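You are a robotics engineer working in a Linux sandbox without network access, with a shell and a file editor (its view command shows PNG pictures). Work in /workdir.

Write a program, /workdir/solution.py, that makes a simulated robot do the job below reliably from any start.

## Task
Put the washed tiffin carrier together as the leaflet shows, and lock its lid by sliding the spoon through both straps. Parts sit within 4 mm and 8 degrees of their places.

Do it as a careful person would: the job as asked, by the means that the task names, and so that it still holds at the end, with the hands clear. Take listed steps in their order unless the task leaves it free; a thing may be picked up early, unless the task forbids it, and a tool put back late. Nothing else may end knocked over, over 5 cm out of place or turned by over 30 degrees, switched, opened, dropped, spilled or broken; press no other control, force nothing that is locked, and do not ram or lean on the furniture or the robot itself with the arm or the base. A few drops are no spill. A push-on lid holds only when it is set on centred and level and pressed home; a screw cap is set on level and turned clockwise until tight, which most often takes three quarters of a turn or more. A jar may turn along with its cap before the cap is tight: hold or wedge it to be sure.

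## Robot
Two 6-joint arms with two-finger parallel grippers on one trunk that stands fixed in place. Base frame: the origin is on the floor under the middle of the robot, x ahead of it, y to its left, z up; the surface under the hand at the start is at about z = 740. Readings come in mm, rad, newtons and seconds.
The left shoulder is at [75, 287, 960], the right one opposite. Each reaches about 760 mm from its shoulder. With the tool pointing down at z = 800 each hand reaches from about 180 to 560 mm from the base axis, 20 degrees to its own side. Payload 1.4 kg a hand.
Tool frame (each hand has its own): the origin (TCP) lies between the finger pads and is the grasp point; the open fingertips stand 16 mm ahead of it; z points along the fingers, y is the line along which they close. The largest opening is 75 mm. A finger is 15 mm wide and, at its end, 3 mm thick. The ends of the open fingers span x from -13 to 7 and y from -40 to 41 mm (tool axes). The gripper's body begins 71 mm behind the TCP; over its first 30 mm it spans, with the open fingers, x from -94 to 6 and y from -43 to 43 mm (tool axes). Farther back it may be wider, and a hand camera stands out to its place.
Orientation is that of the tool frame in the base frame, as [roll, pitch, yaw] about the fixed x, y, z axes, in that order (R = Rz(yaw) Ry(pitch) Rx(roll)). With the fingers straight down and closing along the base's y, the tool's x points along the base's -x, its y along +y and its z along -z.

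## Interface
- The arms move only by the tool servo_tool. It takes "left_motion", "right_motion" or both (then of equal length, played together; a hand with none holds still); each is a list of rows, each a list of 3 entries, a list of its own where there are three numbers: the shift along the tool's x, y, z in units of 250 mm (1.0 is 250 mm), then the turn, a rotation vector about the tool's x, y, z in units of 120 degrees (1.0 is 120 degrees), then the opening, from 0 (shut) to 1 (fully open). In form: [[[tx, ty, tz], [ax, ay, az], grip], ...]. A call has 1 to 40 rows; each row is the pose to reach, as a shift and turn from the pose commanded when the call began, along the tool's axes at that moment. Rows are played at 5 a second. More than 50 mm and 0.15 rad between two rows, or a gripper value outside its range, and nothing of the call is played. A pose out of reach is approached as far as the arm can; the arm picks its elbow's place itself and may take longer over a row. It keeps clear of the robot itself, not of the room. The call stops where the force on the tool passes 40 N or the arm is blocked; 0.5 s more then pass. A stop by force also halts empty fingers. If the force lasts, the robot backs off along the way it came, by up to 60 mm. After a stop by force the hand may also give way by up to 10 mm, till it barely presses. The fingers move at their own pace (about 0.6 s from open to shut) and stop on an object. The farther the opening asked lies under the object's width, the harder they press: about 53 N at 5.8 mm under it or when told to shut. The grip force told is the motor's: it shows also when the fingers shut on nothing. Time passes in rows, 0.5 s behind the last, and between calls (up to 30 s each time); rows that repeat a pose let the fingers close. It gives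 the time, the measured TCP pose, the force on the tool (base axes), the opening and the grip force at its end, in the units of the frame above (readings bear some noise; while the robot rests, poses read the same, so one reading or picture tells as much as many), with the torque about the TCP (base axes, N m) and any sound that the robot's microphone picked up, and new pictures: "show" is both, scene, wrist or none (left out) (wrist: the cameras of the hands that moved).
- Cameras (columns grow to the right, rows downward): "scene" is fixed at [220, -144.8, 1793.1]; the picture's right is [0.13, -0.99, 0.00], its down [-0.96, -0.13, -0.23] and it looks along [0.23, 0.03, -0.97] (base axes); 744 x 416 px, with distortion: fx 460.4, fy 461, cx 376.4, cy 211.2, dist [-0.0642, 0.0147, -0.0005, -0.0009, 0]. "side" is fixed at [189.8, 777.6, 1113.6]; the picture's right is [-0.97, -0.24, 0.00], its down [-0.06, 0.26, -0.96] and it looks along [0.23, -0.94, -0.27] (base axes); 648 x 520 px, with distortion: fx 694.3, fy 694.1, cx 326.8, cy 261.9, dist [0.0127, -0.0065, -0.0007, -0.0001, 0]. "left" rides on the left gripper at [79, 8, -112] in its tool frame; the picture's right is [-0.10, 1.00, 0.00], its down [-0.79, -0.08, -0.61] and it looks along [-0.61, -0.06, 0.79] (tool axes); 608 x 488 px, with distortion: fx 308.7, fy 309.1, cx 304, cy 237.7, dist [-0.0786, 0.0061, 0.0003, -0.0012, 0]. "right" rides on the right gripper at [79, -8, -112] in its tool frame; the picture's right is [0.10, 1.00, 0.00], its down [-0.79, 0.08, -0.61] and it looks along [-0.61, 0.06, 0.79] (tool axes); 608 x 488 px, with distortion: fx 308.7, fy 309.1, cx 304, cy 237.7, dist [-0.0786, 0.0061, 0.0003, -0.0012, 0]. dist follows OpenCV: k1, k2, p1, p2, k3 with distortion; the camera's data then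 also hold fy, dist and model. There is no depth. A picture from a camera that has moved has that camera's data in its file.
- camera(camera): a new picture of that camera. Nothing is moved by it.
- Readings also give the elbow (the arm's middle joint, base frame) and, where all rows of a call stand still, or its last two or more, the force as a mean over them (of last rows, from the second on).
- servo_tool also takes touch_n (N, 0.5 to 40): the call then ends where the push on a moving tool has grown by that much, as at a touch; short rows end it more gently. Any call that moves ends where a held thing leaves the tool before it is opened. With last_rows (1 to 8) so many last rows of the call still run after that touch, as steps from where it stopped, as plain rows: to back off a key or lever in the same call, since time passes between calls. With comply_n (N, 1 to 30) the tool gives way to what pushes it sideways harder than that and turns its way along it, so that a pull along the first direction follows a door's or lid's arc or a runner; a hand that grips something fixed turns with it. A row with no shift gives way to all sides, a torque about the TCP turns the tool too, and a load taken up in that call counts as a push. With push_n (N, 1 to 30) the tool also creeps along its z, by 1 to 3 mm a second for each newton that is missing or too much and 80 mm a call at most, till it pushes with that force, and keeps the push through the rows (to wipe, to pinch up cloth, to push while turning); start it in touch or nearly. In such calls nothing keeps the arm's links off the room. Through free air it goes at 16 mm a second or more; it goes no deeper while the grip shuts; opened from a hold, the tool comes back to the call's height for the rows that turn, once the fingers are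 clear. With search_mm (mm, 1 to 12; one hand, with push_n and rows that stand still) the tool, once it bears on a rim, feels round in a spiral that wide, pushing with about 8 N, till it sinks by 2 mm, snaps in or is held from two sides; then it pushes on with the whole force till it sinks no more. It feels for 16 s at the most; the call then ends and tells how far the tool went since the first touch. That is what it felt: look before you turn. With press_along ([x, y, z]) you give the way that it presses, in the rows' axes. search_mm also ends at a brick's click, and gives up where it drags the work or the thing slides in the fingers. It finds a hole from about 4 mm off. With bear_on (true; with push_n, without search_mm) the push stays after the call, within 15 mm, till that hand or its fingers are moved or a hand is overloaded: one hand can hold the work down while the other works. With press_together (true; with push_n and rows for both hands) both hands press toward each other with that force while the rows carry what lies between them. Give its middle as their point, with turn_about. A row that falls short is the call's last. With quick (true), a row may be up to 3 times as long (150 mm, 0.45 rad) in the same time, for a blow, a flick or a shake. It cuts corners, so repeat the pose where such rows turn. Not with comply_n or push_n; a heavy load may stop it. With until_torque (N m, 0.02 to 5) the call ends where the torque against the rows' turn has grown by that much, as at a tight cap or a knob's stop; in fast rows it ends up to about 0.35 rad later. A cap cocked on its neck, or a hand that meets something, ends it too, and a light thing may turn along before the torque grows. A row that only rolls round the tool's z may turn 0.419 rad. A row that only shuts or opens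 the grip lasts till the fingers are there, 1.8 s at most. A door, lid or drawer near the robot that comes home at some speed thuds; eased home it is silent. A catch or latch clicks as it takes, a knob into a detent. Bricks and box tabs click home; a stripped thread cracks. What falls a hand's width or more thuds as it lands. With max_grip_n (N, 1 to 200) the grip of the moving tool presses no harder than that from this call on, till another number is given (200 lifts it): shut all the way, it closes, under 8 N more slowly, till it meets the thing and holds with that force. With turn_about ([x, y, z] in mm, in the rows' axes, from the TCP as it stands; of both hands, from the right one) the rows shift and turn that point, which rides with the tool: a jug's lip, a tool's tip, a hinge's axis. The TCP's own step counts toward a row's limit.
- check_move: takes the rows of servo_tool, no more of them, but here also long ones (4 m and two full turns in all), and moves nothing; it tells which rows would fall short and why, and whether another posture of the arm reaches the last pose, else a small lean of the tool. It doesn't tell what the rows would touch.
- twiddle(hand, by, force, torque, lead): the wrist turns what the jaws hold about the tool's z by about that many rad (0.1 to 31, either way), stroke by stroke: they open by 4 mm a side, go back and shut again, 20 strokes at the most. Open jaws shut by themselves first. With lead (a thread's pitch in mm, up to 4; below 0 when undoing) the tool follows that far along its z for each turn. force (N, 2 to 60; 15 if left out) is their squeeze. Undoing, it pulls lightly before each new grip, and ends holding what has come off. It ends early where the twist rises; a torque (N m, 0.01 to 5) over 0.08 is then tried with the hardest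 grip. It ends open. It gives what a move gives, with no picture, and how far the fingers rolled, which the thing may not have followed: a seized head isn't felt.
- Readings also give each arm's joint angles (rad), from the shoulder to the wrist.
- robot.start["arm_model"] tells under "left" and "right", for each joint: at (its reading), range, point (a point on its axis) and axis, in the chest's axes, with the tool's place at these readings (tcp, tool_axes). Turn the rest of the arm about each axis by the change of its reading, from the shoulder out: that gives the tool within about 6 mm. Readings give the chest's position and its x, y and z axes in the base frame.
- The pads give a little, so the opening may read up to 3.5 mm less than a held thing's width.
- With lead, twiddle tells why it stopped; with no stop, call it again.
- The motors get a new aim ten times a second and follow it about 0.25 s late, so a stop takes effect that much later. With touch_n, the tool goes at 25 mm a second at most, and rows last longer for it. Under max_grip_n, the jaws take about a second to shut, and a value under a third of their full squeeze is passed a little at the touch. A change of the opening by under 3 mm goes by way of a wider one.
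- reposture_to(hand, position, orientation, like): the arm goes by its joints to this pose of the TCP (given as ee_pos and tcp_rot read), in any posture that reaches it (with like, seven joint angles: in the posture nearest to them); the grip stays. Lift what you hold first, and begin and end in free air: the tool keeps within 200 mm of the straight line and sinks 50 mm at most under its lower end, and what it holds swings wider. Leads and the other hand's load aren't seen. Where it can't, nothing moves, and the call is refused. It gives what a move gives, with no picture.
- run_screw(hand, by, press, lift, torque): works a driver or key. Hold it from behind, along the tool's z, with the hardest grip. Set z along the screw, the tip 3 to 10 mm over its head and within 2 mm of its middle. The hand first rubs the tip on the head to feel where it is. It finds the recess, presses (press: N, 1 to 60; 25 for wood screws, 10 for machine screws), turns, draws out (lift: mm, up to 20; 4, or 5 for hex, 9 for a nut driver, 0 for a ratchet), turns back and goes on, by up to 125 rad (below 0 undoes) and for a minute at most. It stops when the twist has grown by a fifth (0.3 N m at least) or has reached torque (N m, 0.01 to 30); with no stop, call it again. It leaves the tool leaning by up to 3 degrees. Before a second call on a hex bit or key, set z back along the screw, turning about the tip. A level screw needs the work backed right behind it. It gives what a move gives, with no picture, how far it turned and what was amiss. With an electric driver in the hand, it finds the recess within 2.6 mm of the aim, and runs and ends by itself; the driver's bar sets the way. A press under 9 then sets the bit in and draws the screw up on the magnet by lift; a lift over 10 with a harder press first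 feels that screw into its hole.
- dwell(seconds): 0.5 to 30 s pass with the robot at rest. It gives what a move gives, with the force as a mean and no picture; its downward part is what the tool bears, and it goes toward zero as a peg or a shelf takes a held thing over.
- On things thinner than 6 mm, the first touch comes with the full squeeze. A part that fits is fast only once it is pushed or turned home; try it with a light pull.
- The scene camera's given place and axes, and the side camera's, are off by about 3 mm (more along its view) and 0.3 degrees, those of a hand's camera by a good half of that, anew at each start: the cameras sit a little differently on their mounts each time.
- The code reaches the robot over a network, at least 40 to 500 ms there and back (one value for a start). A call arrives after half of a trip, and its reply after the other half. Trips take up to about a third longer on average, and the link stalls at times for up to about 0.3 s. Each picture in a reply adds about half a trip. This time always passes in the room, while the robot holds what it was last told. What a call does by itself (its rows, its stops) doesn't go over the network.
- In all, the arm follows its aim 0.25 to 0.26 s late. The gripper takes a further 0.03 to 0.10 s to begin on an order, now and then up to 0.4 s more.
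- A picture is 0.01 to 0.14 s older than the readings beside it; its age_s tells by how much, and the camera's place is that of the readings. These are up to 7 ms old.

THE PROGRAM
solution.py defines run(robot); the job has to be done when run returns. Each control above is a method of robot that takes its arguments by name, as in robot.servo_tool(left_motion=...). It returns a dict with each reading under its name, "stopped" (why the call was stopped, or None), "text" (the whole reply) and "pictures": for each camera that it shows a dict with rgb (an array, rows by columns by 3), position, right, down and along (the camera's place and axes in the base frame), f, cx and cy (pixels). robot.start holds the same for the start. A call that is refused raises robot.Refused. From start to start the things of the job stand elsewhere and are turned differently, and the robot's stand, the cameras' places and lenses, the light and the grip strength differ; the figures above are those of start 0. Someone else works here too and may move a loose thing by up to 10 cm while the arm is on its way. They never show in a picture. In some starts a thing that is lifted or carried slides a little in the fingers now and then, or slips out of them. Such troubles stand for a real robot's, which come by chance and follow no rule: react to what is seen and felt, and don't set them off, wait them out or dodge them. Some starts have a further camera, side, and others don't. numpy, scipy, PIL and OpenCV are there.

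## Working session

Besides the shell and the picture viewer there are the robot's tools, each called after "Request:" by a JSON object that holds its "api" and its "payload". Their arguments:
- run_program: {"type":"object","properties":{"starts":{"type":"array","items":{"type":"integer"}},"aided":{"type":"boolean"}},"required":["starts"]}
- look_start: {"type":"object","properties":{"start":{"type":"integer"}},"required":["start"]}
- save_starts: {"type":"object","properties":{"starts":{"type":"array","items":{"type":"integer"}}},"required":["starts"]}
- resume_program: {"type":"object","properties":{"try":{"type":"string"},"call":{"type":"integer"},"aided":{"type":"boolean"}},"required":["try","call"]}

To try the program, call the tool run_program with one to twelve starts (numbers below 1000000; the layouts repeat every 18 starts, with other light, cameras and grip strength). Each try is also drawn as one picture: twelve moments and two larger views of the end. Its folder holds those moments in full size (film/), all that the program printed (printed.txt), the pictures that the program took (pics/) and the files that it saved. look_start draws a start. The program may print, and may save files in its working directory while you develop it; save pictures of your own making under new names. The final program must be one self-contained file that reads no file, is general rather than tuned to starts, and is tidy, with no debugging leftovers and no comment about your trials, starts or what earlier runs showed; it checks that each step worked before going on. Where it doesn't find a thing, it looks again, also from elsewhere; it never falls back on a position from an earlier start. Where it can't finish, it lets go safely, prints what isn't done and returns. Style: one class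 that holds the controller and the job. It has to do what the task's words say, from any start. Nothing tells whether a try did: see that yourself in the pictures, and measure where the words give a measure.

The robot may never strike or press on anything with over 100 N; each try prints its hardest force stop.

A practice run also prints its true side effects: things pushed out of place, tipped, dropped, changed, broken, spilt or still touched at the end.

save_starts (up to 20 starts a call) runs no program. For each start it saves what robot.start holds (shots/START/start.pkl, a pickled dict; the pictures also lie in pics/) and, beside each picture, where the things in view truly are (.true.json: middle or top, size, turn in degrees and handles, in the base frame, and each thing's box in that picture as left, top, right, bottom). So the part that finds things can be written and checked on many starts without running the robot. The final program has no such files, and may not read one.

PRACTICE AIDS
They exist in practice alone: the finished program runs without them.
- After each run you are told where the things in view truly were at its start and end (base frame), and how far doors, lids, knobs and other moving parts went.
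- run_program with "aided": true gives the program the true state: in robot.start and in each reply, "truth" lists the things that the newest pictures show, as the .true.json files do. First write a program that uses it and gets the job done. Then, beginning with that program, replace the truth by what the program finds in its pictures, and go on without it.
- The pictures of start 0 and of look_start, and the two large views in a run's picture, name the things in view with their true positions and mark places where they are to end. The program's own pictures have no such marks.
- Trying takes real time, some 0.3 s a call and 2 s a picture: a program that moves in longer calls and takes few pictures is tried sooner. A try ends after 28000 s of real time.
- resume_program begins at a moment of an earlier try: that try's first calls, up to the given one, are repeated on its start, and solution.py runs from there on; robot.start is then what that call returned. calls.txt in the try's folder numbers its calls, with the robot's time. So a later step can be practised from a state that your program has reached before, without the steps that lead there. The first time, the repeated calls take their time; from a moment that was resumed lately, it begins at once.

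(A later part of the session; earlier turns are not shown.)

```bash
cd /workdir && sed -n 285,475p src/g_job.py
```

```text
    def follow(self, hand, way, learn=True):
        """Moves through postures, leading each joint by as much as its friction holds it back."""
        commands, last, sense = [self.commands[hand]], self.joints[hand], np.zeros(6)
        for joints in way:
            moving = abs(joints - last) > np.where(np.sign(joints - last) == sense, 0, 0.0008)
            sense, last = np.where(moving, np.sign(joints - last), sense), np.where(moving, joints, last)
            lead = np.where(sense > 0, self.leads[hand][1], -self.leads[hand][0])
            commands.append(np.where(moving, joints + lead - self.sag(hand, joints), commands[-1]))
        self.send(hand, commands[1:] + commands[-1:] * 4)
        if learn and hand not in self.jolted:
            short = np.clip((way[-1] - self.joints[hand]) * sense, -0.008, 0.008)
            leads = self.leads[hand] + 0.6 * short * np.array([sense < 0, sense > 0])
            self.leads[hand] = np.clip(leads, DEAD_BAND - 0.02, DEAD_BAND + 0.02)

    def resync(self, hand):
        """After a stop it is not known what the arm was last told, so it is told to be where it is."""
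        if hand in self.jolted:
            here = self.read_tool(hand)
            try:
                self.reading = self.robot.reposture_to(hand=hand, position=self.reading[hand + "_ee_pos"],
                                                       orientation=self.reading[hand + "_tcp_rot"],
                                                       like=self.reading[hand + "_joint angles"])
            except self.robot.Refused:
                return
            self.commands[hand] = inverse(hand, here)
            self.jolted.discard(hand)
            self.grip(hand, self.openings[hand])

    def meets_body(self, hand, tool):
        """Whether the robot would hold a hand back from a pose, or from just beyond it, to spare its own body."""
        if carry(tool, HAND_BULK)[:, 0].min() > 230:
            return False
        row = as_row(inv(forward(hand, self.commands[hand])) @ shift(-10, 0, -8) @ forward(hand, self.joints_for(hand, tool)), 1.0)
        return "robot's body" in self.robot.check_move(**{hand + "_motion": [row]})["text"]

    def grip(self, hand, opening):
        self.openings[hand] = opening
        self.send(hand, [self.commands[hand]] * 4)

    def joints_for(self, hand, tool):
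        return true_inverse(hand, tool, self.errors[self.slots[hand]])

    def glide(self, hand, tool, step=20, learn=True):
        """Moves the tool to a pose in a straight line."""
        start = self.where(hand)
        move = inv(start) @ tool
        way = self.joints_for(hand, np.array([start @ nudge(part * np.r_[move[:3, 3], rotvec(move)])
                                              for part in np.linspace(0, 1, 7)[1:]]))
        if leeway(way).min() < -0.03:
            raise RuntimeError(f"the {hand} hand does not reach")
        self.follow(hand, paced(hand, [self.joints[hand], *way], step), learn)

    def settle(self, hand, tool, spot_on, tolerance, tries=6):
        """Trims the tool's pose till it is met at a given spot, moving as few joints as will do, for they move in jerks."""
        scale = inv(twists(spot_on)) / tolerance[:, None]
        for _ in range(tries):
            miss = inv(spot_on) @ tool @ inv(self.where(hand)) @ spot_on
            miss = np.r_[miss[:3, 3], rotvec(miss)] / tolerance
            if abs(miss).max() < 1:
                break
            _, points, axes = linkage(hand, self.joints[hand])
            self.follow(hand, [self.joints[hand] + trim(scale @ np.c_[np.cross(points, axes), axes].T, miss)])

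    def points_of(self, name):
        return carry(self.where(name), OUTLINES[name])

    def obstacles(self, *apart_from):
        ignored = [other for name in apart_from if name for other in self.with_contents(name)]
        points = [self.points_of(name) for name in self.known() if name not in ignored]
        return np.concatenate([TRUNK, *points] + [self.clutter] * (self.clutter is not None))

    def travel(self, hand, joints, alone=True):
        """Goes to a posture by the lowest way that keeps the hand and its load off everything else."""
        other, name = HANDS[hand == "left"], self.load(hand)
        if alone:
            self.park(other)
        self.resync(hand)
        load = name and (name, self.poses[name])
        obstacles = np.r_[self.obstacles(name), carry(self.where(other), HAND_BULK)]
        ways = []
        for level in range(800, 1050, 30):
            postures = raised(hand, self.joints[hand], level) + raised(hand, joints, level)[::-1]
            way = np.r_[[postures[0]], paced(hand, postures, 20)]
            tools = true_tool(hand, way, self.errors[self.slots[hand]])
            gaps = np.array([room(tool, q[5], self.openings[hand], obstacles, load) for tool, q in zip(tools, way)])
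            steps = np.arange(len(way))
            wanted = np.minimum(22, np.minimum(gaps[0] + 3 * steps, gaps[-1] + 3 * steps[::-1]) - 2)
            ways.append(((np.maximum(wanted - gaps, 0) ** 2).sum() + level / 10, level, postures))
            if (gaps >= wanted).all():
                break
        self.follow(hand, paced(hand, min(ways)[2], 25 if name else 36))

    def park(self, *hands):
        """Takes hands out of the way; one that carries something stays over its side of the table."""
        for hand in hands:
            if self.load(hand):
                self.travel(hand, np.r_[0, raised(hand, self.joints[hand], 960)[-1][1:]], alone=False)
            elif abs(self.joints[hand] - PARKED).max() > 0.1:
                self.travel(hand, PARKED, alone=False)

    def come_over(self, hand, tool, rise):
        """Travels to above a pose of the tool, or as near to that as the arm reaches."""
        joints = np.clip(self.joints_for(hand, tool), JOINT_LOW, JOINT_HIGH)
        self.travel(hand, raised(hand, joints, forward(hand, joints)[2, 3] + rise)[-1])

    def rise(self, hand, by):
        level = forward(hand, self.joints[hand])[2, 3] + max(by, 5)
        self.follow(hand, paced(hand, raised(hand, self.joints[hand], level), 18))

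    # ------------------------------------------------------------ planning

    def seats(self, name):
        """The poses in the frame that a part may be brought to, and how high over them it has to come in."""
        seat = self.where("frame") @ shift(z=SEATS[name])
        if name == "spoon":
            return [(seat, seat @ shift(SPOON_START, 0, 20), 0)]
        turned = [seat @ turn(z=spin) for spin in np.linspace(0, 2 * np.pi, min(FOLDS[name], 24), endpoint=False)]
        return [(goal, shift(z=STRAP_TOP + 12 - SEATS[name]) @ goal, 0) for goal in turned]

    def plan(self, name, source, goals):
        """The best (cost, hand, hold, opening, goal) that takes a part from a pose to one of some goals, or None."""
        holder = self.parents[name] if self.parents[name] in HANDS and source is None else None
        options = grasps(name)
        if holder:
            options = SimpleNamespace(holds=inv(self.poses[name])[None], openings=[self.clear_opening], costs=np.zeros(1))
        ends, entries, costs = map(np.array, zip(*goals))
        obstacles, ranked = self.obstacles(name), []
        for hand in [holder] if holder else HANDS:
            total = costs[:, None] + options.costs + np.maximum(*(
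                strain(self.joints_for(hand, poses[:, None] @ options.holds)) for poses in (ends, entries)))
            if not holder:
                total += np.maximum(*(strain(self.joints_for(hand, shift(z=z) @ source @ options.holds)) for z in (0, 35)))
            ranked += [(total[g, k], hand, g, k) for g, k in np.argwhere(np.isfinite(total))]

        def squeeze(hand, k, start, end):
            tools = np.linspace(start, end, int(norm(end - start) / 25) + 2) @ options.holds[k]
            gap = min(room(tool, q[5], options.openings[k], obstacles) for tool, q in zip(tools, self.joints_for(hand, tools)))
            return (max(14 - gap, 0) / 6) ** 2 + 50 * (gap < 1.5 or self.meets_body(hand, tools[0]))

        best, at_source = (45, None), {}
        for cost, hand, g, k in sorted(ranked)[:1500]:
            if not holder and cost < best[0]:
                if (hand, k) not in at_source:
                    at_source[hand, k] = squeeze(hand, k, source, shift(z=35) @ source)
                cost += at_source[hand, k]
            if cost < best[0] - 0.2:
                cost += squeeze(hand, k, ends[g], entries[g])
                best = min(best, (cost, hand, options.holds[k], options.openings[k], ends[g]), key=lambda plan: plan[0])
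        return best if best[1] else None

    def elbow_room(self, *apart_from):
        """For each cell, the distance to the nearest thing or to the table's edge."""
        free = self.bare.copy()
        for name in self.known():
            if name not in apart_from and self.parents[name] is None:
                free &= ~footprint(self.points_of(name))
        return ndimage.distance_transform_edt(free, CELL)

    def spare_places(self, name, keep_clear=None):
        """Goals on the bare table for a part: roomy ones, near to the part and handy for an arm."""
        spare = self.elbow_room(name) - min(SIZES[name].radius, 64)
        if keep_clear is not None:
            spare = np.minimum(spare, norm(GRID[..., :2] - keep_clear, axis=2) - 78 - SIZES[name].radius)
        reach = np.min([norm(GRID - ROOT[hand], axis=2) for hand in HANDS], 0)
        cost = ((np.maximum(20 - spare, 0) / 10) ** 2 + np.where(spare < 3, np.inf, 0) + ((reach - 420) / 110) ** 4
                + norm(GRID - self.where(name)[:3, 3], axis=2) / 400)
        goals = []
        while cost.min() < 10 and len(goals) < 72:
            place = GRID.reshape(-1, 3)[cost.argmin()]
            for yaw in range(0, 360, 30):
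                goal = upright(*place[:2], yaw * DEG, TABLE - min(SIZES[name].low[2], 0))
                goals.append((goal, shift(z=40) @ goal, cost.min()))
            cost[norm(GRID - place, axis=2) < 70] = np.inf
        if not goals:
            raise RuntimeError(f"no room to set the {name} down")
        return goals

    # ------------------------------------------------------------ handling

    def pick(self, name, goals):
        """Takes a part up so that it can go to one of the goals, or else to a place where it can be taken anew."""
        looked = None
        for _ in range(5):
            source = self.where(name)
            plan = self.plan(name, source, goals) or self.plan(name, source, self.stopovers(name, goals))
            if not plan:
                raise RuntimeError(f"no way to take the {name}")
            _, hand, hold, self.clear_opening, _ = plan
            self.openings[hand] = max(self.clear_opening, 50)
            self.come_over(hand, source @ hold, 70)
```

```bash
cd /workdir && cat src/a_geom.py src/b_mesh.py src/c1_shapes.py src/c2_hand.py src/c3_paint.py src/e_arm.py src/e2_bent.py
```

```text
import itertools
from types import SimpleNamespace

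import cv2
import numpy as np
from scipy import ndimage
from scipy.spatial.transform import Rotation

inv = np.linalg.inv
norm = np.linalg.norm
DEG = np.pi / 180
TABLE = 740.0
HANDS = ("left", "right")


# ---------------------------------------------------------------- poses

def rotation(vector):
    return cv2.Rodrigues(np.array(vector, float))[0]


def rotvec(matrix):
    return Rotation.from_matrix(matrix[..., :3, :3]).as_rotvec()


def pose(place=(0, 0, 0), axes=np.eye(3)):
    out = np.eye(4)
    out[:3, :3], out[:3, 3] = axes, place
    return out


def shift(x=0.0, y=0.0, z=0.0):
    return pose((x, y, z))


def turn(x=0.0, y=0.0, z=0.0):
    return pose(axes=rotation((x, y, z)))


def upright(x, y, yaw, z=TABLE):
    return shift(x, y, z) @ turn(z=yaw)


def nudge(step):
    return pose(step[:3], rotation(step[3:]))


def carry(frame, points):
    """Points given in a frame (or a stack of frames), in the frame's parent."""
    return np.asarray(points, float) @ np.swapaxes(frame[..., :3, :3], -1, -2) + (
        frame[:3, 3] if frame.ndim == 2 else frame[..., None, :3, 3])


def yaw_of(frame):
    return np.arctan2(frame[1, 0], frame[0, 0])


def lean_of(frame):
    return np.arccos(np.clip(frame[2, 2], -1, 1))


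def wrap(angle, period=2 * np.pi):
    return (angle + period / 2) % period - period / 2


def unit(vectors):
    return vectors / (norm(vectors, axis=-1, keepdims=True) + 1e-12)


def twists(frame):
    """Maps a small shift and turn in a frame's own axes to a twist about the base's origin."""
    axes = frame[:3, :3]
    return np.block([[axes, np.cross(frame[:3, 3], axes.T).T], [np.zeros((3, 3)), axes]])


# ---------------------------------------------------------------- shapes of the parts

(WOOD, GREEN, YELLOW, RED, CREAM, STEEL, STRAP, BLACK, BLUE, ORANGE, PINK, ANY) = range(12)


def lathe(profile, paints, sides, stretch=1.0, middle=0.0):
    """Faces of a turned body; the profile of (radius, height) runs from below, round the outside."""
    angle = np.linspace(0, 2 * np.pi, sides + 1)
    ring = np.c_[stretch * np.cos(angle), np.sin(angle), 0 * angle] * (1 + (np.pi / sides) ** 2 / 3)
    rings = [ring * radius + (middle, 0, z) for radius, z in profile]
    return [([low[i], low[i + 1], high[i + 1], high[i]], paint)
            for low, high, paint in zip(rings, rings[1:], paints) for i in range(sides)]


def block(low, high, paint, side_paint=None):
    """Faces of a solid between two anticlockwise quadrilaterals."""
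    walls = [([low[i - 1], low[i], high[i], high[i - 1]], side_paint or paint) for i in range(4)]
    return walls + [(low[::-1], paint), (high, paint)]


def plate(x0, x1, y0, y1, z):
    return [(x0, y0, z), (x1, y0, z), (x1, y1, z), (x0, y1, z)]


def box(x0, x1, y0, y1, z0, z1, *paints):
    return block(plate(x0, x1, y0, y1, z0), plate(x0, x1, y0, y1, z1), *paints)


def around(solids, count):
    return [[(carry(turn(z=2 * np.pi * k / count), corners), paint) for corners, paint in solid]
            for solid in solids for k in range(count)]


def mesh(solids):
    """The faces of some solids, and their edges cut into short pieces."""
    faces = np.array([corners for solid in solids for corners, _ in solid], float)
    paints = np.array([paint for solid in solids for _, paint in solid])
    owners = [k for k, solid in enumerate(solids) for _ in solid]
    normals = unit(np.cross(faces[:, 2] - faces[:, 0], faces[:, 3] - faces[:, 1]))
    met, pieces, pairs = {}, [], []
    for f, i in itertools.product(range(len(faces)), range(4)):
        a, b = faces[f, i - 1], faces[f, i]
        other = met.setdefault((owners[f], *sorted([tuple(a.round(3)), tuple(b.round(3))])), f)
        if norm(b - a) > 1 and (normals[f] @ normals[other] < 0.9999 or paints[f] != paints[other]):
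            cuts = np.linspace(a, b, int(norm(b - a) / 9.7) + 2)
            pieces += zip(cuts, cuts[1:])
            pairs += [(f, other)] * (len(cuts) - 1)
    first, second = np.array(pairs).T
    sharp = ((normals[first] * normals[second]).sum(1) < 0.6) | (paints[first] != paints[second])
    return SimpleNamespace(faces=faces, paints=paints, normals=normals, edges=np.array(pieces),
                           first=first, second=second, sharp=sharp)


def ears(top):
    span = (top - 4, top, STEEL, ANY)
    return around([box(53.5, 60.5, -14.5, 14.5, *span), box(66.5, 71.5, -14.5, 14.5, *span),
                   box(60.5, 66.5, 10.5, 14.5, *span), box(60.5, 66.5, -14.5, -10.5, *span)], 2)


def tin(paint):
    profile = [(0, 0), (50, 0), (50, 4.2), (55, 4.2), (55, 45.7), (52.7, 45.7), (52.7, 7), (0, 7)]
    return [lathe(profile, [ANY] * 3 + [paint] * 2 + [CREAM] * 2, 40), *ears(39.7)]


def strap():
    x = (62.1, 65)
    return [box(49, 62.1, -8.9, 8.9, 0, 3.9, STEEL, ANY),
            box(*x, -8.9, -5.75, 0, 152, STRAP), box(*x, 5.75, 8.9, 0, 152, STRAP),
            box(*x, -5.75, 5.75, 0, 140.2, STEEL, STRAP), box(*x, -5.75, 5.75, 147.5, 152, STRAP),
            block(plate(*x, -8.9, 8.9, 152), plate(*x, -4, 4, 160.8), STEEL, STRAP)]


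def spoon():
    tip = [[(-81.5, -1.5, z), (-71.5, -4.2, z), (-71.5, 4.2, z), (-81.5, 1.5, z)] for z in (0, 3.9)]
    return [box(-71.5, 81, -4.2, 4.2, 0, 3.9, PINK), block(*tip, PINK),
            lathe([(0, -3), (9.1, -1.7), (15, 1.5), (16.6, 4.4), (0, 4.4)], [PINK] * 4, 24, 1.4, 101)]


SHAPES = {name: mesh(solids) for name, solids in {
    "frame": [lathe([(0, 0), (50.1, 0), (50.1, 3.9), (0, 3.9)], [ANY, ANY, STEEL], 40), *around(strap(), 2)],
    "green": tin(GREEN),
    "rack": [lathe([(0, 5), (49.7, 5), (49.7, 6.9), (0, 6.9)], [ANY, ANY, STEEL], 40),
             lathe([(0, 6.9), (6.6, 6.9), (6.6, 30.8), (0, 30.8)], [BLACK] * 3, 14)],
    "yellow": tin(YELLOW),
    "divider": [lathe([(0, 0), (6.4, 0), (6.4, 30.9), (0, 30.9)], [BLUE] * 3, 14),
                *around([box(6, 49.2, -1.5, 1.5, 0, 25.7, BLUE)], 3)],
    "red": tin(RED),
    "cup": [lathe([(0, 0), (21, 0), (25.2, 28.2), (23.1, 28.2), (20, 2.1), (0, 2.1)], [ORANGE] * 5, 28)],
    "lid": [lathe([(0, 0), (50, 0), (50, 5), (54.6, 5), (54.6, 9.6), (0, 9.6)], [ANY] * 4 + [CREAM], 40), *ears(10.4),
            box(-8.5, 8.5, -24.4, 24.4, 35, 43.1, BLACK), *around([box(-7.8, 7.8, 21, 24, 9.6, 35, ANY)], 2)],
    "spoon": spoon(),
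}.items()}
# In how many equal steps round its axis each part looks the same.
FOLDS = {"frame": 2, "green": 2, "rack": 72, "yellow": 2, "divider": 3, "red": 2, "cup": 72, "lid": 2, "spoon": 1}


def finger(margin):
    """One finger with its pad on y = 0, grown by a margin."""
    cuts = [plate(x0 - margin, 6 + margin, -margin, y1 + margin, z) for x0, y1, z in
            ((-85, 25, -71), (-41, 19, -40), (-21, 7, -10), (-2, 2.5, 16 + margin))]
    return [block(low, high, BLACK) for low, high in zip(cuts, cuts[1:])]


FINGERS = (mesh(finger(2.5)), mesh([[([(x, -y, z) for x, y, z in corners[::-1]], paint) for corners, paint in solid]
                                    for solid in finger(2.5)]))
PALM = mesh([box(-96, 9, -58, 58, -130, -64, BLACK)])


def hand_screens(tool, opening):
    return [(PALM, tool), (FINGERS[0], tool @ shift(y=opening / 2)), (FINGERS[1], tool @ shift(y=-opening / 2))]


# Each paint's colour as (log red/green, log blue/green, log brightness): its mean, and the rows that whiten it.
PAINTS = np.array([
    [(0, 0, 0), (0, 0, 0), (0, 0, 0), (0, 0, 0)],  # wood
    [(-0.19, -0.23, 4.66), (8.2, 0, 0), (-3.6, 9.6, 0), (-0.2, -1.7, 2.8)],  # green
    [(0.17, -0.48, 5.08), (17.5, 0, 0), (4.9, 4.7, 0), (0.9, -2, 3.3)],  # yellow
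    [(0.43, -0.13, 5), (6.4, 0, 0), (4.3, 10.1, 0), (1, -1.5, 2.9)],  # red
    [(0.04, -0.09, 5.17), (17.1, 0, 0), (3.6, 13.6, 0), (-0.5, -0.4, 3.6)],  # cream
    [(0.02, -0.04, 5.1), (18.5, 0, 0), (4.7, 15.1, 0), (0.2, -0.7, 3.2)],  # steel
    [(0.1, -0.13, 4.72), (15.1, 0, 0), (7.3, 11, 0), (0.1, -0.6, 3.6)],  # strap
    [(0.04, -0.05, 4.23), (15.5, 0, 0), (6.7, 12.4, 0), (0.1, 0.1, 2.6)],  # black
    [(-0.2, 0.26, 4.79), (11.5, 0, 0), (11, 6.7, 0), (0.9, -0.7, 2.7)],  # blue
    [(0.53, -0.79, 4.96), (14.2, 0, 0), (4.7, 2.9, 0), (0.6, -0.6, 3.7)],  # orange
    [(0.59, 0.19, 5.38), (10.5, 0, 0), (-5.4, 11.6, 0), (1.1, -0.4, 5.4)],  # pink
    [(0, 0, 0), (0, 0, 0), (0, 0, 0), (0, 0, 0)],  # any
])
PAINT_MEAN, PAINT_WEIGHT = PAINTS[:, 0].astype(np.float32), PAINTS[:, 1:].astype(np.float32)


# ---------------------------------------------------------------- the arms

# Joints of either arm: heading, shoulder, elbow, wrist pitch, wrist swing, roll.
ROOT = {"left": np.array([60.0, 300.0, 960.0]), "right": np.array([60.0, -300.0, 960.0])}
SHOULDER, UPPER_ARM, FOREARM, ELBOW_BEND, WRIST = 20.0, 264.0, 252.2, 0.2402, 74.0
WRIST_TO_TCP = np.array([44.0, 0.0, 166.3])
JOINT_LOW = np.array([-2.5, -1.53, ELBOW_BEND + 0.25, -1.535, -1.535, -2.06])
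JOINT_HIGH = np.array([2.5, 2.05, 2.9, 1.535, 1.535, 2.06])
DEAD_BAND = np.array([0.010, 0.023, 0.015, 0.016, 0.016, 0.016])  # by this a moving joint trails its command


def about(axis, angles):
    """Rotation matrices about one axis, for an array of angles."""
    out = np.zeros(np.shape(angles) + (3, 3))
    i, j = (axis + 1) % 3, (axis + 2) % 3
    out[..., axis, axis] = 1
    out[..., i, i] = out[..., j, j] = np.cos(angles)
    out[..., j, i], out[..., i, j] = np.sin(angles), -np.sin(angles)
    return out


def linkage(hand, joints):
    """The tool's pose, and a point and the axis of each joint, for one posture or an array of them."""
    q = np.moveaxis(np.asarray(joints, float), -1, 0)
    heading = about(2, q[0])
    upper, fore, wrist = (heading @ about(1, a) for a in (q[1], q[1] + q[2] - ELBOW_BEND, q[1] + q[2] + q[3]))
    shoulder = ROOT[hand] + SHOULDER * heading[..., 0]
    elbow = shoulder + UPPER_ARM * upper[..., 2]
    cuff = elbow + FOREARM * fore[..., 2]
    middle = cuff + WRIST * wrist[..., 2]
    tool = np.tile(np.eye(4), q[0].shape + (1, 1))
    tool[..., :3, :3] = wrist @ about(0, q[4]) @ about(2, q[5])
    tool[..., :3, 3] = middle + tool[..., :3, :3] @ WRIST_TO_TCP
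    points = np.stack([ROOT[hand] + 0 * middle, shoulder, elbow, cuff, middle, middle], -2)
    axes = np.stack([heading[..., 2], *[heading[..., 1]] * 3, wrist[..., 0], tool[..., :3, 2]], -2)
    return tool, points, axes


def forward(hand, joints):
    return linkage(hand, joints)[0]


def inverse(hand, tool):
    """The joints for one pose of the tool or an array of them; beyond reach the elbow comes out straight."""
    axes = tool[..., :3, :3]
    middle = tool[..., :3, 3] - axes @ WRIST_TO_TCP - ROOT[hand]
    heading = np.arctan2(middle[..., 1], middle[..., 0])
    local = about(2, -heading) @ axes
    pitch = np.arctan2(local[..., 0, 2], local[..., 2, 2]) % (2 * np.pi)
    swing, roll = -np.arcsin(np.clip(local[..., 1, 2], -1, 1)), np.arctan2(local[..., 1, 0], local[..., 1, 1])
    out = norm(middle[..., :2], axis=-1) - SHOULDER - WRIST * np.sin(pitch)
    up = middle[..., 2] - WRIST * np.cos(pitch)
    bend = np.arccos(np.clip((out ** 2 + up ** 2 - UPPER_ARM ** 2 - FOREARM ** 2) / (2 * UPPER_ARM * FOREARM), -1, 1))
    shoulder = np.arctan2(out, up) - np.arctan2(FOREARM * np.sin(bend), UPPER_ARM + FOREARM * np.cos(bend))
    elbow = bend + ELBOW_BEND
    return np.stack([heading, shoulder, elbow, pitch - shoulder - elbow, swing, roll], -1)


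def leeway(joints):
    """How far the nearest joint is from its end; below zero the posture cannot be reached."""
    return np.minimum(joints - JOINT_LOW, JOINT_HIGH - joints).min(-1)


def pointing(heading, tilt=0.0):
    """The fingers down, the camera behind them, then tilted to point along the heading."""
    return turn(z=heading) @ turn(y=np.pi - tilt)


# The true arm differs from its readings: by its base's pose, its joints' zeros, their sag under the hand's weight,
# a part that wanders with the posture, and the hand's seat on the wrist.
WANDER = np.array([0.002, 0.002, 0.002, 0.003, 0.003, 0.003])
ARM_DOUBT = np.r_[4, 4, 5, [0.008] * 3, [0.01] * 3, [0.025] * 3, 0, 2e-5, 2e-5, 2e-4, 2e-4, 0, WANDER, 4, 4, 5, [0.03] * 3]


def levers(tool, points, axes, centre=(-44, 0, -100)):
    """The lever about each joint of a weight at a point in the tool's axes, by default the hand's own."""
    return (np.cross(carry(tool, [centre]) - points, (0, 0, -1)) * axes).sum(-1)


def arm_errors(hand, joints, errors):
    """What an arm's errors do to its base, to its joints and to its hand."""
    base, zeros, sag, wander, seat = errors.reshape(5, 6)
    return (pose(ROOT[hand]) @ nudge(base) @ pose(-ROOT[hand]),
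            zeros + wander + sag * levers(*linkage(hand, joints)), nudge(seat))


def true_tool(hand, joints, errors):
    base, slip, seat = arm_errors(hand, joints, errors)
    return base @ forward(hand, joints + slip) @ seat


def true_inverse(hand, tool, errors):
    base, slip, seat = arm_errors(hand, inverse(hand, tool), errors)
    joints = inverse(hand, inv(base) @ tool @ inv(seat))
    return joints - arm_errors(hand, joints - slip, errors)[1]


def error_twists(hand, joints):
    """The twist of the tool for each of the arm's errors."""
    tool, points, axes = linkage(hand, joints)
    turning = np.c_[np.cross(points, axes), axes].T
    return np.c_[twists(pose(ROOT[hand])), turning, turning * levers(tool, points, axes), turning, twists(tool)]


def raised(hand, joints, level):
    """Postures that lift the tool to a level, drawing it in where it would leave the arm's reach."""
    tool = forward(hand, joints)
    way = [joints]
    for rise in np.linspace(0, level - tool[2, 3], max(0, int((level - tool[2, 3]) / 25 + 1.9)))[1:]:
        inward = np.arange(0, 250, 5)[:, None] * (-np.cos(joints[0]), -np.sin(joints[0]), 0)
        options = inverse(hand, np.array([shift(x, y, rise) @ tool for x, y, _ in inward]))
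        way.append(np.clip(options[np.argmax(options[:, 2] > JOINT_LOW[2])], JOINT_LOW, JOINT_HIGH))
    return way


def paced(hand, postures, step):
    """A way through some postures in steps of about so many mm, easing in and out."""
    dense = np.concatenate([np.linspace(a, b, 12) for a, b in zip(postures, postures[1:])])
    tools = forward(hand, dense)
    moves = inv(tools[:-1]) @ tools[1:]
    lengths = np.maximum(norm(moves[:, :3, 3], axis=1), 300 * norm(rotvec(moves), axis=1))
    gone = np.r_[0, np.cumsum(lengths + 1e-9)]
    count = int(gone[-1] / step) + 3
    speed = np.minimum(np.minimum(np.arange(count), np.arange(count)[::-1]) + 1, 3)
    return np.array([np.interp(np.cumsum(speed) / speed.sum() * gone[-1], gone, joint) for joint in dense.T]).T


def as_row(move, grip):
    return [(move[:3, 3] / 250).tolist(), (rotvec(move) / (120 * DEG)).tolist(), grip]


def trim(effects, miss):
    """The turn of the joints that best makes up for a miss, given that each joint that moves adds a jerk of its own."""
    jerks = np.array([0.002, 0.002, 0.002, 0.001, 0.001, 0.001])
    best = (np.inf, None)
    for used in list(itertools.product((0, 1), repeat=6))[1:]:
        turns = np.linalg.lstsq(effects * used, miss, rcond=None)[0]
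        scatter = jerks * used * (1 + (abs(turns) < 2 * jerks))
        cost = ((miss - effects @ turns) ** 2).sum() + ((effects * scatter) ** 2).sum()
        best = min(best, (cost, turns), key=lambda option: option[0])
    return best[1]
```

```bash
cd /workdir && cat src/d1_vision.py src/d2_finder.py src/f_plan.py; cat dev/debug.py
```

```text
# ---------------------------------------------------------------- edges in pictures

STEP = 0.5  # px between the samples of a profile across an edge


def camera_pose(picture):
    axes = np.array([picture["right"], picture["down"], picture["along"]], float).T
    return pose(picture["position"], Rotation.from_matrix(axes).as_matrix())


def project(picture, points):
    """Pixels of points given in the camera's axes; those out of its sight land far outside."""
    depth = np.maximum(points[..., 2], 1e-3)
    x, y = np.clip(points[..., 0] / depth, -3, 3), np.clip(points[..., 1] / depth, -3, 3)
    k1, k2, p1, p2, k3 = picture.get("dist", np.zeros(5))
    r2 = np.minimum(x * x + y * y, 2.5)
    radial = 1 + r2 * (k1 + r2 * (k2 + r2 * k3))
    u = x * radial + 2 * p1 * x * y + p2 * (r2 + 2 * x * x)
    v = y * radial + p1 * (r2 + 2 * y * y) + 2 * p2 * x * y
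    return np.stack([picture["f"] * u + picture["cx"], picture.get("fy", picture["f"]) * v + picture["cy"]], -1)


def in_picture(picture, pixels, margin=3):
    rows, columns = picture["rgb"].shape[:2]
    return ((pixels > margin) & (pixels < (columns - 1 - margin, rows - 1 - margin))).all(-1)


def sample(image, pixels):
    flat = pixels.reshape(-1, 2).astype(np.float32)
    sheet = np.pad(flat, ((0, 256 - len(flat) % 256), (0, 0))).reshape(-1, 256, 2)
    values = cv2.remap(image, sheet, None, cv2.INTER_LINEAR, borderMode=cv2.BORDER_REPLICATE)
    return values.reshape(sheet.size // 2, -1)[:len(flat)].reshape(pixels.shape[:-1] + image.shape[2:])


def cast(bodies, rays):
    """Depth, paint, normal and body that each ray (z = 1) meets first; bodies are (mesh, pose in the camera)."""
    depth, paint = np.full(len(rays), 1e5), np.full(len(rays), ANY)
    normal, owner = np.zeros((len(rays), 3)), np.full(len(rays), -1)
    for k, (shape, where) in enumerate(bodies):
        faces, normals = carry(where, shape.faces), shape.normals @ where[:3, :3].T
        offsets = (faces[:, 0] * normals).sum(1)
        front = (offsets < 0) & (faces[..., 2].max(1) > 5)
        if not front.any():
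            continue
        faces, normals, offsets = faces[front], normals[front], offsets[front]
        flat = (faces[..., :2] / np.maximum(faces[..., 2:], 1)).reshape(-1, 2)
        near = np.flatnonzero(((rays[:, :2] > flat.min(0)) & (rays[:, :2] < flat.max(0))).all(1))
        walls = np.cross(faces, np.roll(faces, 1, 1)).astype(np.float32)
        some = rays[near].astype(np.float32)
        inside = np.logical_and.reduce([some @ walls[:, i].T >= -1e-3 for i in range(4)])
        ray, face = np.nonzero(inside)
        ray = near[ray]
        hit = offsets[face] / np.minimum((rays[ray] * normals[face]).sum(1), -1e-9)
        np.minimum.at(depth, ray, hit)
        ray, face = ray[hit <= depth[ray]], face[hit <= depth[ray]]
        paint[ray], normal[ray], owner[ray] = shape.paints[front][face], normals[face], k
    return depth, paint, normal, owner


def visible_edges(picture, bodies, screens=()):
    """The pieces of the bodies' edges that the picture should show, with the paint on either side."""
    ends, owner, radius = [], [], []
    for k, (shape, where) in enumerate(bodies):
        front = ((inv(where)[:3, 3] - shape.faces[:, 0]) * shape.normals).sum(1) > 0
        one, two = front[shape.first], front[shape.second]
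        plain = (one & (shape.paints[shape.first] != ANY)) | (two & (shape.paints[shape.second] != ANY))
        chosen = np.flatnonzero(((one != two) | shape.sharp) & plain)
        ends.append(carry(where, shape.edges[chosen]))
        owner.append(np.full(len(chosen), k))
        radius.append(norm(shape.edges[chosen].mean(1)[:, :2], axis=1))
    ends, owner, radius = np.concatenate(ends), np.concatenate(owner), np.concatenate(radius)
    pixels = project(picture, ends)
    keep = (in_picture(picture, pixels) & (ends[..., 2] > 25)).all(1) & (norm(pixels[:, 1] - pixels[:, 0], axis=1) > 1.2)
    ends, owner, radius, pixels = ends[keep], owner[keep], radius[keep], pixels[keep]
    flat = ends / ends[..., 2:]
    across = np.cross((0, 0, 1), unit(flat[:, 1] - flat[:, 0])) / picture["f"]
    points = np.einsum("pe,nec->npc", [[0.8, 0.2], [0.2, 0.8]], ends)
    rays = (points / points[..., 2:])[:, :, None] + np.multiply.outer(across, [-2.4, -1.2, -0.05, 0.05, 1.2, 2.4]).transpose(0, 2, 1)[:, None]
    depth, paint, normal, met = (a.reshape(rays.shape[:3] + a.shape[1:])
                                 for a in cast([*bodies, *screens], rays.reshape(-1, 3)))
    behind = depth - points[..., 2:]
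    free = (behind[..., 2:4].max(2) > -0.5) & (met < len(bodies)).all(2) & (met == owner[:, None, None]).any(2)
    flush = (normal[:, :, [0, 2, 3]] * normal[:, :, [2, 3, 5]]).sum(3) > 0.8
    alike = (paint[..., 2] == paint[..., 3]) | np.isin(paint[..., 2:4], (STEEL, STRAP)).all(2)
    faint = alike & (abs(behind[..., 2:4]).max(2) < 4) & (flush[..., 1] | ~flush[..., 0] | ~flush[..., 2])
    keep = (free & ~faint).all(1)
    middle, pixels = ends[keep].mean(1), pixels[keep]
    along = pixels[:, 1] - pixels[:, 0]
    across = unit(along)[:, ::-1] * (-1, 1)
    moved = project(picture, middle[:, None] + 0.01 * np.eye(3)) - project(picture, middle)[:, None]
    return SimpleNamespace(middle=middle, pixels=pixels, along=along, across=across, owner=owner[keep],
                           pull=np.einsum("nkc,nc->nk", moved, across) / 0.01, paints=paint[keep, 0][:, [1, 4]],
                           radius=radius[keep])


def colour_features(rgb):
    logs = np.log(rgb + 12.0)
    return np.stack([logs[..., 0] - logs[..., 1], logs[..., 2] - logs[..., 1], logs.max(-1)], -1)


def edge_candidates(picture, edges, reach):
    """For each piece, the offsets and merits of the edges that are seen across it."""
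    offsets = np.arange(-reach - 2, reach + 2.1, STEP)
    points = edges.pixels[:, :1] + np.linspace(0.1, 0.9, 7)[:, None] * edges.along[:, None]
    pixels = points[:, :, None] + offsets[:, None] * edges.across[:, None, None]
    profile = sample(picture["rgb"].astype(np.float32), pixels).mean(1)
    slope = norm(ndimage.gaussian_filter1d(profile, 1.0, axis=1, order=1), axis=2) / STEP
    before, after = np.roll(slope, 1, 1), np.roll(slope, -1, 1)
    peak = (slope > before) & (slope >= after) & (abs(offsets) <= reach) & in_picture(picture, pixels[:, 3], 1)
    place = offsets + STEP * 0.5 * (after - before) / np.maximum(2 * slope - before - after, 1e-6)
    contrast = slope / (profile.mean(2) + 40)
    merit = peak * contrast ** 2 / (contrast ** 2 + 0.09 ** 2)
    merit *= np.minimum(1, 2.5 * slope / (ndimage.maximum_filter1d(slope, 11, axis=1) + 1e-6)) ** 2
    features = colour_features(profile)
    for side, roll in ((0, 3), (1, -3)):
        merit *= 0.15 + 0.85 * np.roll(paint_match(features, edges.paints[:, side, None]), roll, 1)
    best = np.argsort(-merit, axis=1)[:, :3 + reach // 6]
    merit = np.take_along_axis(merit, best, 1)
    return np.where(merit > 0, np.take_along_axis(place, best, 1), 0), merit


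def paint_match(features, paints):
    """How well colours suit paints, from 0 to 1."""
    off = features - PAINT_MEAN[paints]
    return 1 / (1 + (np.einsum("...i,...ij->...j", off, PAINT_WEIGHT[paints]) ** 2).sum(-1) ** 2 / 64)


def match_edges(design, offsets, merits, weights, origin, tries, widths):
    """The most likely z, a standard normal, where design @ (z - origin) should equal one offset of each row."""
    _, strength, axes = np.linalg.svd(design, full_matrices=False)
    axes = axes[:max(1, (strength > 0.2).sum())]
    small = (design @ axes.T).astype(np.float32)
    aims = (offsets + (design @ origin)[:, None]).astype(np.float32)
    merits, weights = merits.astype(np.float32), weights.astype(np.float32)
    guess = np.random.default_rng(len(design)).standard_normal((tries, len(axes))).astype(np.float32)
    guess[:, 8:] *= 0.5
    guess[0] = axes @ origin
    for width in widths:
        for _ in range(5):
            miss = aims - (guess @ small.T)[..., None]
            share = merits * np.exp(np.maximum(-0.5 * (miss / width) ** 2, -30))
            total = share.sum(2) + 0.12
            trust = weights * (1 - 0.12 / total)
            stiffness = (small.T * trust.mean(0)) @ small / width ** 2 + np.eye(len(axes))
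            force = (weights * (share * miss).sum(2) / total) @ small / width ** 2 - guess
            score = np.log(total) @ weights - 0.5 * (guess ** 2).sum(1)
            guess = guess + (force @ inv(stiffness)).astype(np.float32)
        order = np.argsort(-score)
        guess, trust = guess[order], trust[order]
        seen = guess[:80] @ small.T
        twin = np.triu(abs(seen[:, None] - seen).max(2) < 0.4 * width, 1).any(0)
        guess = guess[:80][~twin][:max(4, len(guess) // 3)]
    return guess[0] @ axes, trust[0] / weights


def confirmed(trust, radius):
    """Whether enough of a part's edges were met, and also of those that stick out and so tell its yaw."""
    outer = trust[radius > 57]
    return len(trust) >= 10 and trust.mean() > 0.46 and (len(outer) < 8 or outer.mean() > 0.35)


# ---------------------------------------------------------------- finding the parts by their colours

WOOD_HUE = np.array([0.178, -0.228], np.float32)
CELL = 4.0
GRID = np.stack(np.meshgrid(np.arange(120, 1000, CELL), np.arange(-700, 700, CELL), TABLE, indexing="ij"), -1)[:, :, 0]


def rings(radii, z, angles=range(0, 360, 30)):
    return np.array([(r * np.cos(a * DEG), r * np.sin(a * DEG), z) for r in radii for a in angles])


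def landmarks(name):
    """Points of a part that show a known paint from anywhere above; the first lot looks alike at any yaw."""
    beside = [a for a in range(0, 360, 30) if a % 180]
    if name == "frame":
        return [(STEEL, rings([4, 20, 44], 4)), (WOOD, rings([58], 2, beside)),
                (STEEL, rings([54, 58], 4, [-5, 0, 5, 175, 180, 185])), (STEEL, rings([3], 22)),
                (STRAP, np.concatenate([rings([63.5], z, [0, 180]) for z in range(10, 150, 20)]))]
    if name == "rack":
        return [(STEEL, rings([27, 45], 7)), (WOOD, rings([58], 4, range(0, 360, 15))),
                (BLACK, np.concatenate([rings([2], z, [0, 120, 240]) for z in (18, 28)]))]
    if name == "divider":
        return [(BLUE, rings([3], 22)), (BLUE, rings(range(12, 48, 5), 15, [0, 120, 240])),
                (WOOD, rings([30, 45], 10, [60, 180, 300]))]
    if name == "cup":
        return [(ORANGE, rings([8, 16, 22], 27)), (WOOD, rings([35], 15))]
    if name == "lid":
        return [(CREAM, rings([40, 50], 10)), (WOOD, rings([64], 5, beside)),
                (BLACK, rings([0, 7, 14, 21], 41, [80, 100, 260, 280])),
                (STEEL, rings([58, 69], 10, [-9, 0, 9, 171, 180, 189]))]
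    if name == "spoon":
        return [(PINK, rings([1], 4)), (PINK, rings(range(-75, 80, 10), 4, [0])), (PINK, rings([12], 3) + (101, 0, 0))]
    return [(CREAM, rings([8, 28, 46], 46)), (WOOD, rings([70], 25, beside)),
            ({"green": GREEN, "yellow": YELLOW, "red": RED}[name], rings([55], 43, range(0, 360, 15))),
            (STEEL, rings([64, 69], 40, [-10, -8, 8, 10, 170, 172, 188, 190]))]


def glimpse(picture, camera, image, points):
    """An image's values where some points of the base frame show in the picture; zero outside it."""
    pixels = project(picture, carry(inv(camera), points))
    return sample(image, pixels) * in_picture(picture, pixels, 0).reshape(pixels.shape[:-1] + (1,) * (image.ndim - 2))


def paint_maps(picture, camera):
    """How well each pixel suits each paint, once the wood's hue has told the camera's colour cast."""
    features = colour_features(cv2.GaussianBlur(picture["rgb"].astype(np.float32), (0, 0), 0.6))
    hues = glimpse(picture, camera, features, GRID[50:120, 100:250])[..., :2].reshape(-1, 2)
    hue = WOOD_HUE
    for width in (0.12, 0.09, 0.06, 0.05):
        near = norm(hues - hue, axis=1) < width
        hue = np.median(hues[near], 0) if near.sum() > 200 else hue
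    features[..., :2] -= hue - WOOD_HUE
    wood = 1 / (1 + (((features[..., :2] - WOOD_HUE) / (0.065, 0.085)) ** 2).sum(-1) ** 3)
    others = np.array([paint_match(features, paint) for paint in range(1, ANY)])
    return np.array([wood, *(others * (others / others.max(0)) ** 2 * (1 - wood))], np.float32)


def spot(picture, camera, maps, name, places, count=3):
    """The likeliest poses of a part that stands on one of the places, with scores from 0 to 1."""
    lots = landmarks(name)
    rough = sum(np.log(glimpse(picture, camera, maps[paint], places[:, None] + points).mean(1) + 0.1)
                for paint, points in lots[:1 + (lots[1][0] == WOOD)])
    places = places[np.argsort(-rough)[:400]]
    yaws = np.arange(0, 2 * np.pi / FOLDS[name] - 0.01, (3 if name == "spoon" else 6) * DEG)
    score = np.exp(np.mean([
        np.log(glimpse(picture, camera, maps[paint], places[:, None, None] + points @ about(2, -yaws)).mean(2) + 0.03)
        for paint, points in lots], 0))
    found = []
    while len(found) < count and score.max() > 0.4:
        place, yaw = np.unravel_index(score.argmax(), score.shape)
        found.append((score.max(), upright(*places[place, :2], yaws[yaw])))
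        score[norm(places - places[place], axis=1) < 30] = 0
    return found


def table_cells(picture, camera, maps):
    """The cells that show bare wood, and those that belong to the table at all."""
    wood = ndimage.binary_opening(ndimage.uniform_filter(glimpse(picture, camera, maps[WOOD], GRID), 3) > 0.5)
    labels, _ = ndimage.label(ndimage.binary_dilation(wood, iterations=4))
    wood &= labels == np.bincount(labels[wood], minlength=1).argmax()
    near = ndimage.distance_transform_edt(~wood, CELL) < 130
    return wood, ndimage.distance_transform_edt(near, CELL) > 115


# ---------------------------------------------------------------- grasps and room

TINS = ("green", "yellow", "red")
ORDER = ("green", "rack", "yellow", "divider", "red", "cup", "lid", "spoon")
SEATS = dict(zip(ORDER, (3.9, 10.9, 45.5, 52.5, 87.1, 94.1, 128.7, 140.2)))  # heights in the frame
STRAP_TOP, STRAP_OUTSIDE, STRAP_INSIDE = 161.0, 65.0, 62.1
EAR_UNDERSIDE = {"green": 35.7, "yellow": 35.7, "red": 35.7, "lid": 6.4}
SPOON_TIP, SLOT_PLAY, REST_HEIGHT = 81.5, 1.6, 16.0
SPOON_START = SPOON_TIP + STRAP_OUTSIDE + 22


def outline(shape):
    """Points on a shape's edges, some 6 mm apart."""
    points = shape.edges.reshape(-1, 3)
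    return points[np.unique((points // 6).astype(int), axis=0, return_index=True)[1]]


OUTLINES = {name: outline(shape) for name, shape in SHAPES.items()}
SIZES = {name: SimpleNamespace(low=points.min(0), high=points.max(0), radius=norm(points[:, :2], axis=1).max())
         for name, points in OUTLINES.items()}
SPOON_REST = outline(mesh([box(-42, 79, -14, 14, -16, 3, WOOD)]))
HAND_BULK = np.array(list(itertools.product((-105, -55, 0, 55, 105), (-55, 0, 55), (-220, -160, -100)))
                     + list(itertools.product((-60, 0), (-55, 0, 55), (-50, 10))))
TRUNK = np.array([(x, y, z) for x, z in ((60, 900), (100, 900), (150, 900), (150, 870), (150, 845)) for y in range(-460, 461, 20)]
                 + [ROOT[hand] + point for hand in HANDS for z in (-40, -10, 20) for point in rings([48], z)])
WEIGHTS = {"frame": 2.3, "green": 1.5, "yellow": 1.5, "red": 1.5, "rack": 0.6, "divider": 0.2, "cup": 0.2, "lid": 1.0, "spoon": 0.2}


def grasps(name):
    """The ways to hold a part: the tool's pose on it, the opening to come with, and how much each is disliked."""
    found = []

    def add(place, headings, opening, cost=0.0, tilts=range(0, 56, 8), best=24):
        for heading, tilt in itertools.product(headings, tilts):
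            wedge = pose(place) @ turn(z=heading * DEG) @ shift(0.15 * tilt - 9) @ pointing(0, tilt * DEG)
            found.append((wedge, opening, cost + ((tilt - best) / 20) ** 2))

    if name in TINS:
        for side, off in itertools.product((90, 270), range(-30, 31, 10)):
            add(rings([53.8], 41, [side + off])[0], (side + off - 90, side + off + 90), 24, (off / 30) ** 2)
    elif name == "frame":
        for x in (-63.5, 63.5):
            add((x, 0, 135), (-90, 90), 36)
    elif name == "rack":
        add((0, 0, 28), range(0, 360, 15), 34)
    elif name == "divider":
        for arm in (0, 120, 240):
            add(rings([27], 26, [arm])[0], (arm,), 20)
    elif name == "cup":
        add((0, 0, 26), range(0, 360, 15), 66)
    elif name == "lid":
        add((0, 0, 39), (-90, 90), 40)
        add((0, 0, 39), (0, 180), 68, 0.7)
    else:
        add((101, 0, 6), (180,), 52, tilts=(24, 30, 36), best=30)
    return SimpleNamespace(**dict(zip(("holds", "openings", "costs"), map(np.array, zip(*found)))))


def beyond(values, low, high):
    return np.maximum(low - values, values - high)


def hand_gap(points, opening, roll):
    """How far points in the tool's axes are from the fingers, the body, the wrist and the camera."""
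    x, y, z = points.T
    side = abs(y) - opening / 2
    out, across = np.sin(roll) * y - np.cos(roll) * (x + 44), np.cos(roll) * y + np.sin(roll) * (x + 44)
    solids = [(beyond(side, 0, np.interp(-z, (-16, 10, 40, 60), (3, 7, 19, 25))), beyond(z, -60, 16),
               np.maximum(beyond(x, -95, 6), 0.67 * (1.1 * z - 25 - x))),
              (beyond(x, -95, 7), abs(y) - max(43, opening / 2 + 26), beyond(z, -90, -53)),
              (np.hypot(x + 44, y) - 33, beyond(z, -260, -85)),
              (beyond(out, 0, 85), abs(across) - 31, beyond(z, -195, -95)),
              (beyond(x, -15, 86), abs(y) - 12, beyond(z, -129, -112)),
              (np.hypot(x - 86, z + 122) - 17, abs(y) - 22)]
    return np.sqrt(np.min([sum(np.maximum(d, 0) ** 2 for d in solid) for solid in solids], 0))


def part_gap(points, name):
    """How far points in a part's axes are from the drum or box that it fits in."""
    size = SIZES[name]
    x, y, z = beyond(points, size.low, size.high).T
    flat = np.maximum.reduce([x, y, norm(points[:, :2], axis=1) - size.radius, 0 * x])
    return np.hypot(flat, np.maximum(z, 0))


def room(tool, roll, opening, obstacles, load=None):
    """The gap between a hand, with the (name, pose) of what it carries, and the table or the nearest obstacle."""
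    near = carry(inv(tool), obstacles[(abs(obstacles - carry(tool, (0, 0, -60))) < (230, 230, 260)).all(1)])
    gap = min(hand_gap(near, opening, roll).min(initial=99), carry(tool, (86, 0, -122))[2] - 20 - TABLE)
    if load:
        gap = part_gap(carry(inv(load[1]), near), load[0]).min(initial=gap)
    return gap


def strain(joints):
    """A cost for coming near the joints' ends; endless for a posture that cannot be reached."""
    spare = leeway(joints)
    return np.where(spare > 0.02, (np.maximum(0.25 - spare, 0) / 0.16) ** 2, np.inf)


def footprint(points):
    """The cells inside the hull of some points."""
    cells = np.zeros(GRID.shape[:2], np.uint8)
    index = np.rint((points[:, 1::-1] - GRID[0, 0, 1::-1]) / CELL).astype(np.int32)
    return cv2.fillConvexPoly(cells, cv2.convexHull(index), 1) > 0


def clutter(bare):
    """Points on whatever else stands on or behind the table, taken to be the taller the wider it is."""
    behind_front_edge = np.cumsum(bare, 0) > 5
    depth = ndimage.distance_transform_edt(ndimage.binary_opening(behind_front_edge & ~bare), CELL)
    tops = GRID + np.multiply.outer(np.minimum(15 + 3.5 * depth, 70 + 1.7 * depth), (0, 0, 1))
    return tops[::3, ::3][((depth > 0) & (depth < 125))[::3, ::3]]




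# ======== development logging
import pickle as _pk, time as _tm, traceback as _tb
_TN={'tiffin frame':'frame','green tin':'green','yellow tin':'yellow','red tin':'red','rice rack':'rack','divider':'divider','sauce cup':'cup','tiffin lid':'lid','long spoon':'spoon'}
_G=SimpleNamespace(f=None,depth=0,pics=[],conf=[],truth={},calls=0,sends=[])
def _say(*a):
    if _G.f is None: _G.f=open('log.txt','w')
    print(' '*_G.depth+' '.join(str(x) for x in a),file=_G.f,flush=True)
def _f(v,d=1): return '['+' '.join('%.*f'%(d,x) for x in np.ravel(v))+']'
def _p(T): return _f(T[:3,3])+_f(rotvec(T)/DEG)
def _arg(a):
    if isinstance(a,(str,int,float)): return a if not isinstance(a,float) else round(a,1)
    if isinstance(a,np.ndarray) and a.shape==(4,4): return _f(a[:3,3],0)
    if isinstance(a,list) and a and isinstance(a[0],str): return ','.join(a)
    return ''
def _wrap(n):
    f=getattr(TiffinPacker,n)
    def g(self,*a,**k):
        _say('>',n,*[_arg(x) for x in a],'c%d t%.0f'%(_G.calls,self.reading['t'])); _G.depth+=1
        try: return f(self,*a,**k)
        except RuntimeError as e:
            if not hasattr(e,'said'): e.said=1; _say('!!',e)
            raise
        finally: _G.depth-=1
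    setattr(TiffinPacker,n,g)
for _n in 'survey find search pick set_down thread lower slide install station_frame recover stopovers'.split():
    if hasattr(TiffinPacker,_n): _wrap(_n)
_conf=confirmed
def confirmed(trust,*a):
    r=_conf(trust,*a); o=trust[a[0]>57]; _G.conf.append((len(trust),trust.mean() if len(trust) else 0,o.mean() if len(o) else 0,r)); return r
def _tp(t):
    n=_TN[t['name']]; T=upright(t['centre'][0],t['centre'][1],t['yaw']*DEG,t['centre'][2]-(SIZES[n].high[2]+SIZES[n].low[2])/2)
    return T@shift(-11.7 if n=='divider' else -21 if n=='spoon' else 0)
_B=TiffinPacker
class TiffinPacker(_B):
    def picture(self,c):
        r=self.robot.camera(camera=c); _G.calls+=1; p=r['pictures'][c]; p['n']=len(_G.pics)
        _G.truth={_TN[t['name']]:t for t in r.get('truth') or [] if t['name'] in _TN}
        st={k:v for k,v in self.__dict__.items() if k!='robot' and not callable(v)}; st['reading']={k:v for k,v in self.reading.items() if k!='pictures'}
        _pk.dump((c,p,st,_G.truth),open('look%03d.pkl'%p['n'],'wb')); _G.pics.append(c)
        return p
    def fit(self,c,p,wanted=()):
        _G.conf=[]; r=_B.fit(self,c,p,wanted); names=self.known()
        s=' '.join('%s%s%d/%.0f/%.0f'%(n[:3],':' if ok else '?',k,100*m,100*o) for n,(k,m,o,ok) in zip(names,_G.conf[-len(names):]) if k>=10 and n not in self.done and (n in wanted or not ok or not wanted))
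        _say('fit#%d'%p.get('n',-1),c,'OK' if r else 'FAIL',s)
        for n in wanted:
            if r and c!='scene' and self.parents[n] and (n!='lid' or 'lid' not in self.done):
                o=['  ',n]
                if self.parents[n] in HANDS: o+=['hold',_f(inv(self.poses[n])[:3,3]),'lean %.1f'%(lean_of(self.where(n))/DEG)]
                if n!='frame' and norm(self.in_frame(n)[:2,3])<(200 if n=='spoon' else 30):
                    o+=['rel',_p(shift(z=-SEATS[n])@self.in_frame(n)),'frame',_f(self.where('frame')[:3,3])]
                    if n in _G.truth and 'frame' in _G.truth:
                        T=shift(z=-SEATS[n])@inv(_tp(_G.truth['frame']))@_tp(_G.truth[n])
                        if np.cos(_G.truth['frame']['yaw']*DEG-yaw_of(self.where('frame')))<0: T=turn(z=np.pi)@T
                        o+=['TRUE',_f(T[:3,3]),'yaw %.0f'%(wrap(yaw_of(T),2*np.pi/FOLDS[n])/DEG)]
                if n in _G.truth: o+=['tilt',_G.truth[n].get('tilt')]
                _say(*o)
        return r
    def send(self,h,c):
        try: _B.send(self,h,c)
        finally:
            r=self.reading; _G.calls+=(len(c)+39)//40
            if r.get('sound') or r.get('sounds'): _say('SOUND',r.get('sound') or r.get('sounds'))
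    def follow(self,h,way,learn=True):
        q0=self.joints[h].copy(); c0=self.commands[h].copy(); _B.follow(self,h,way,learn)
        _G.sends.append((h,len(way),learn and h not in self.jolted,self.load(h) and (self.load(h),self.poses[self.load(h)]),q0,c0,np.array(way[-1]),self.commands[h].copy(),self.joints[h].copy(),np.array(way)))
    def settle(self,h,tool,spot,tol,tries=6):
        def m(): T=inv(spot)@self.where(h)@inv(tool)@spot; return _p(T)
        a=m(); n=len(_G.sends); _B.settle(self,h,tool,spot,tol,tries); n=len(_G.sends)-n
        _say('settle',a,*(['x%d'%n,m()] if n else []))
    def put(self,h,name,goal,tolerance=None,*a,**k):
        _B.put(self,h,name,goal,tolerance,*a,**k)
        if tolerance is None: _say('put',_p(inv(goal)@self.where(name)),'F',self.reading[h+'_force'])
    def grip(self,h,o):
        _B.grip(self,h,o); _say('grip',h,o,'->',self.reading[h+'_grip_width'],self.reading[h+'_grasp_force'])
    def plan(self,name,source,goals):
        t=_tm.process_time(); r=_B.plan(self,name,source,goals)
        if _G.depth<4: _say('plan',name,r and ('%.1f'%r[0],r[1],_f(r[2][:3,3],0),'tilt %.0f'%(180-lean_of(r[2])/DEG),_f(r[4][:3,3],0)),'%.1fs'%(_tm.process_time()-t))
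        return r
def run(robot):
    if 'RESUME' in globals():
        job=object.__new__(TiffinPacker); job.__dict__.update(_pk.loads(RESUME)); job.robot=robot; job.survey=lambda:0; job.station_frame=lambda:1
    else: job=TiffinPacker(robot)
    try: job.run()
    except Exception: _say(_tb.format_exc()); print(_tb.format_exc()[-200:])
    _say('END t',job.reading['t'],'cpu',round(_tm.process_time()),'pics',len(_G.pics),job.done); _pk.dump(_G.sends,open('sends.pkl','wb'))
```

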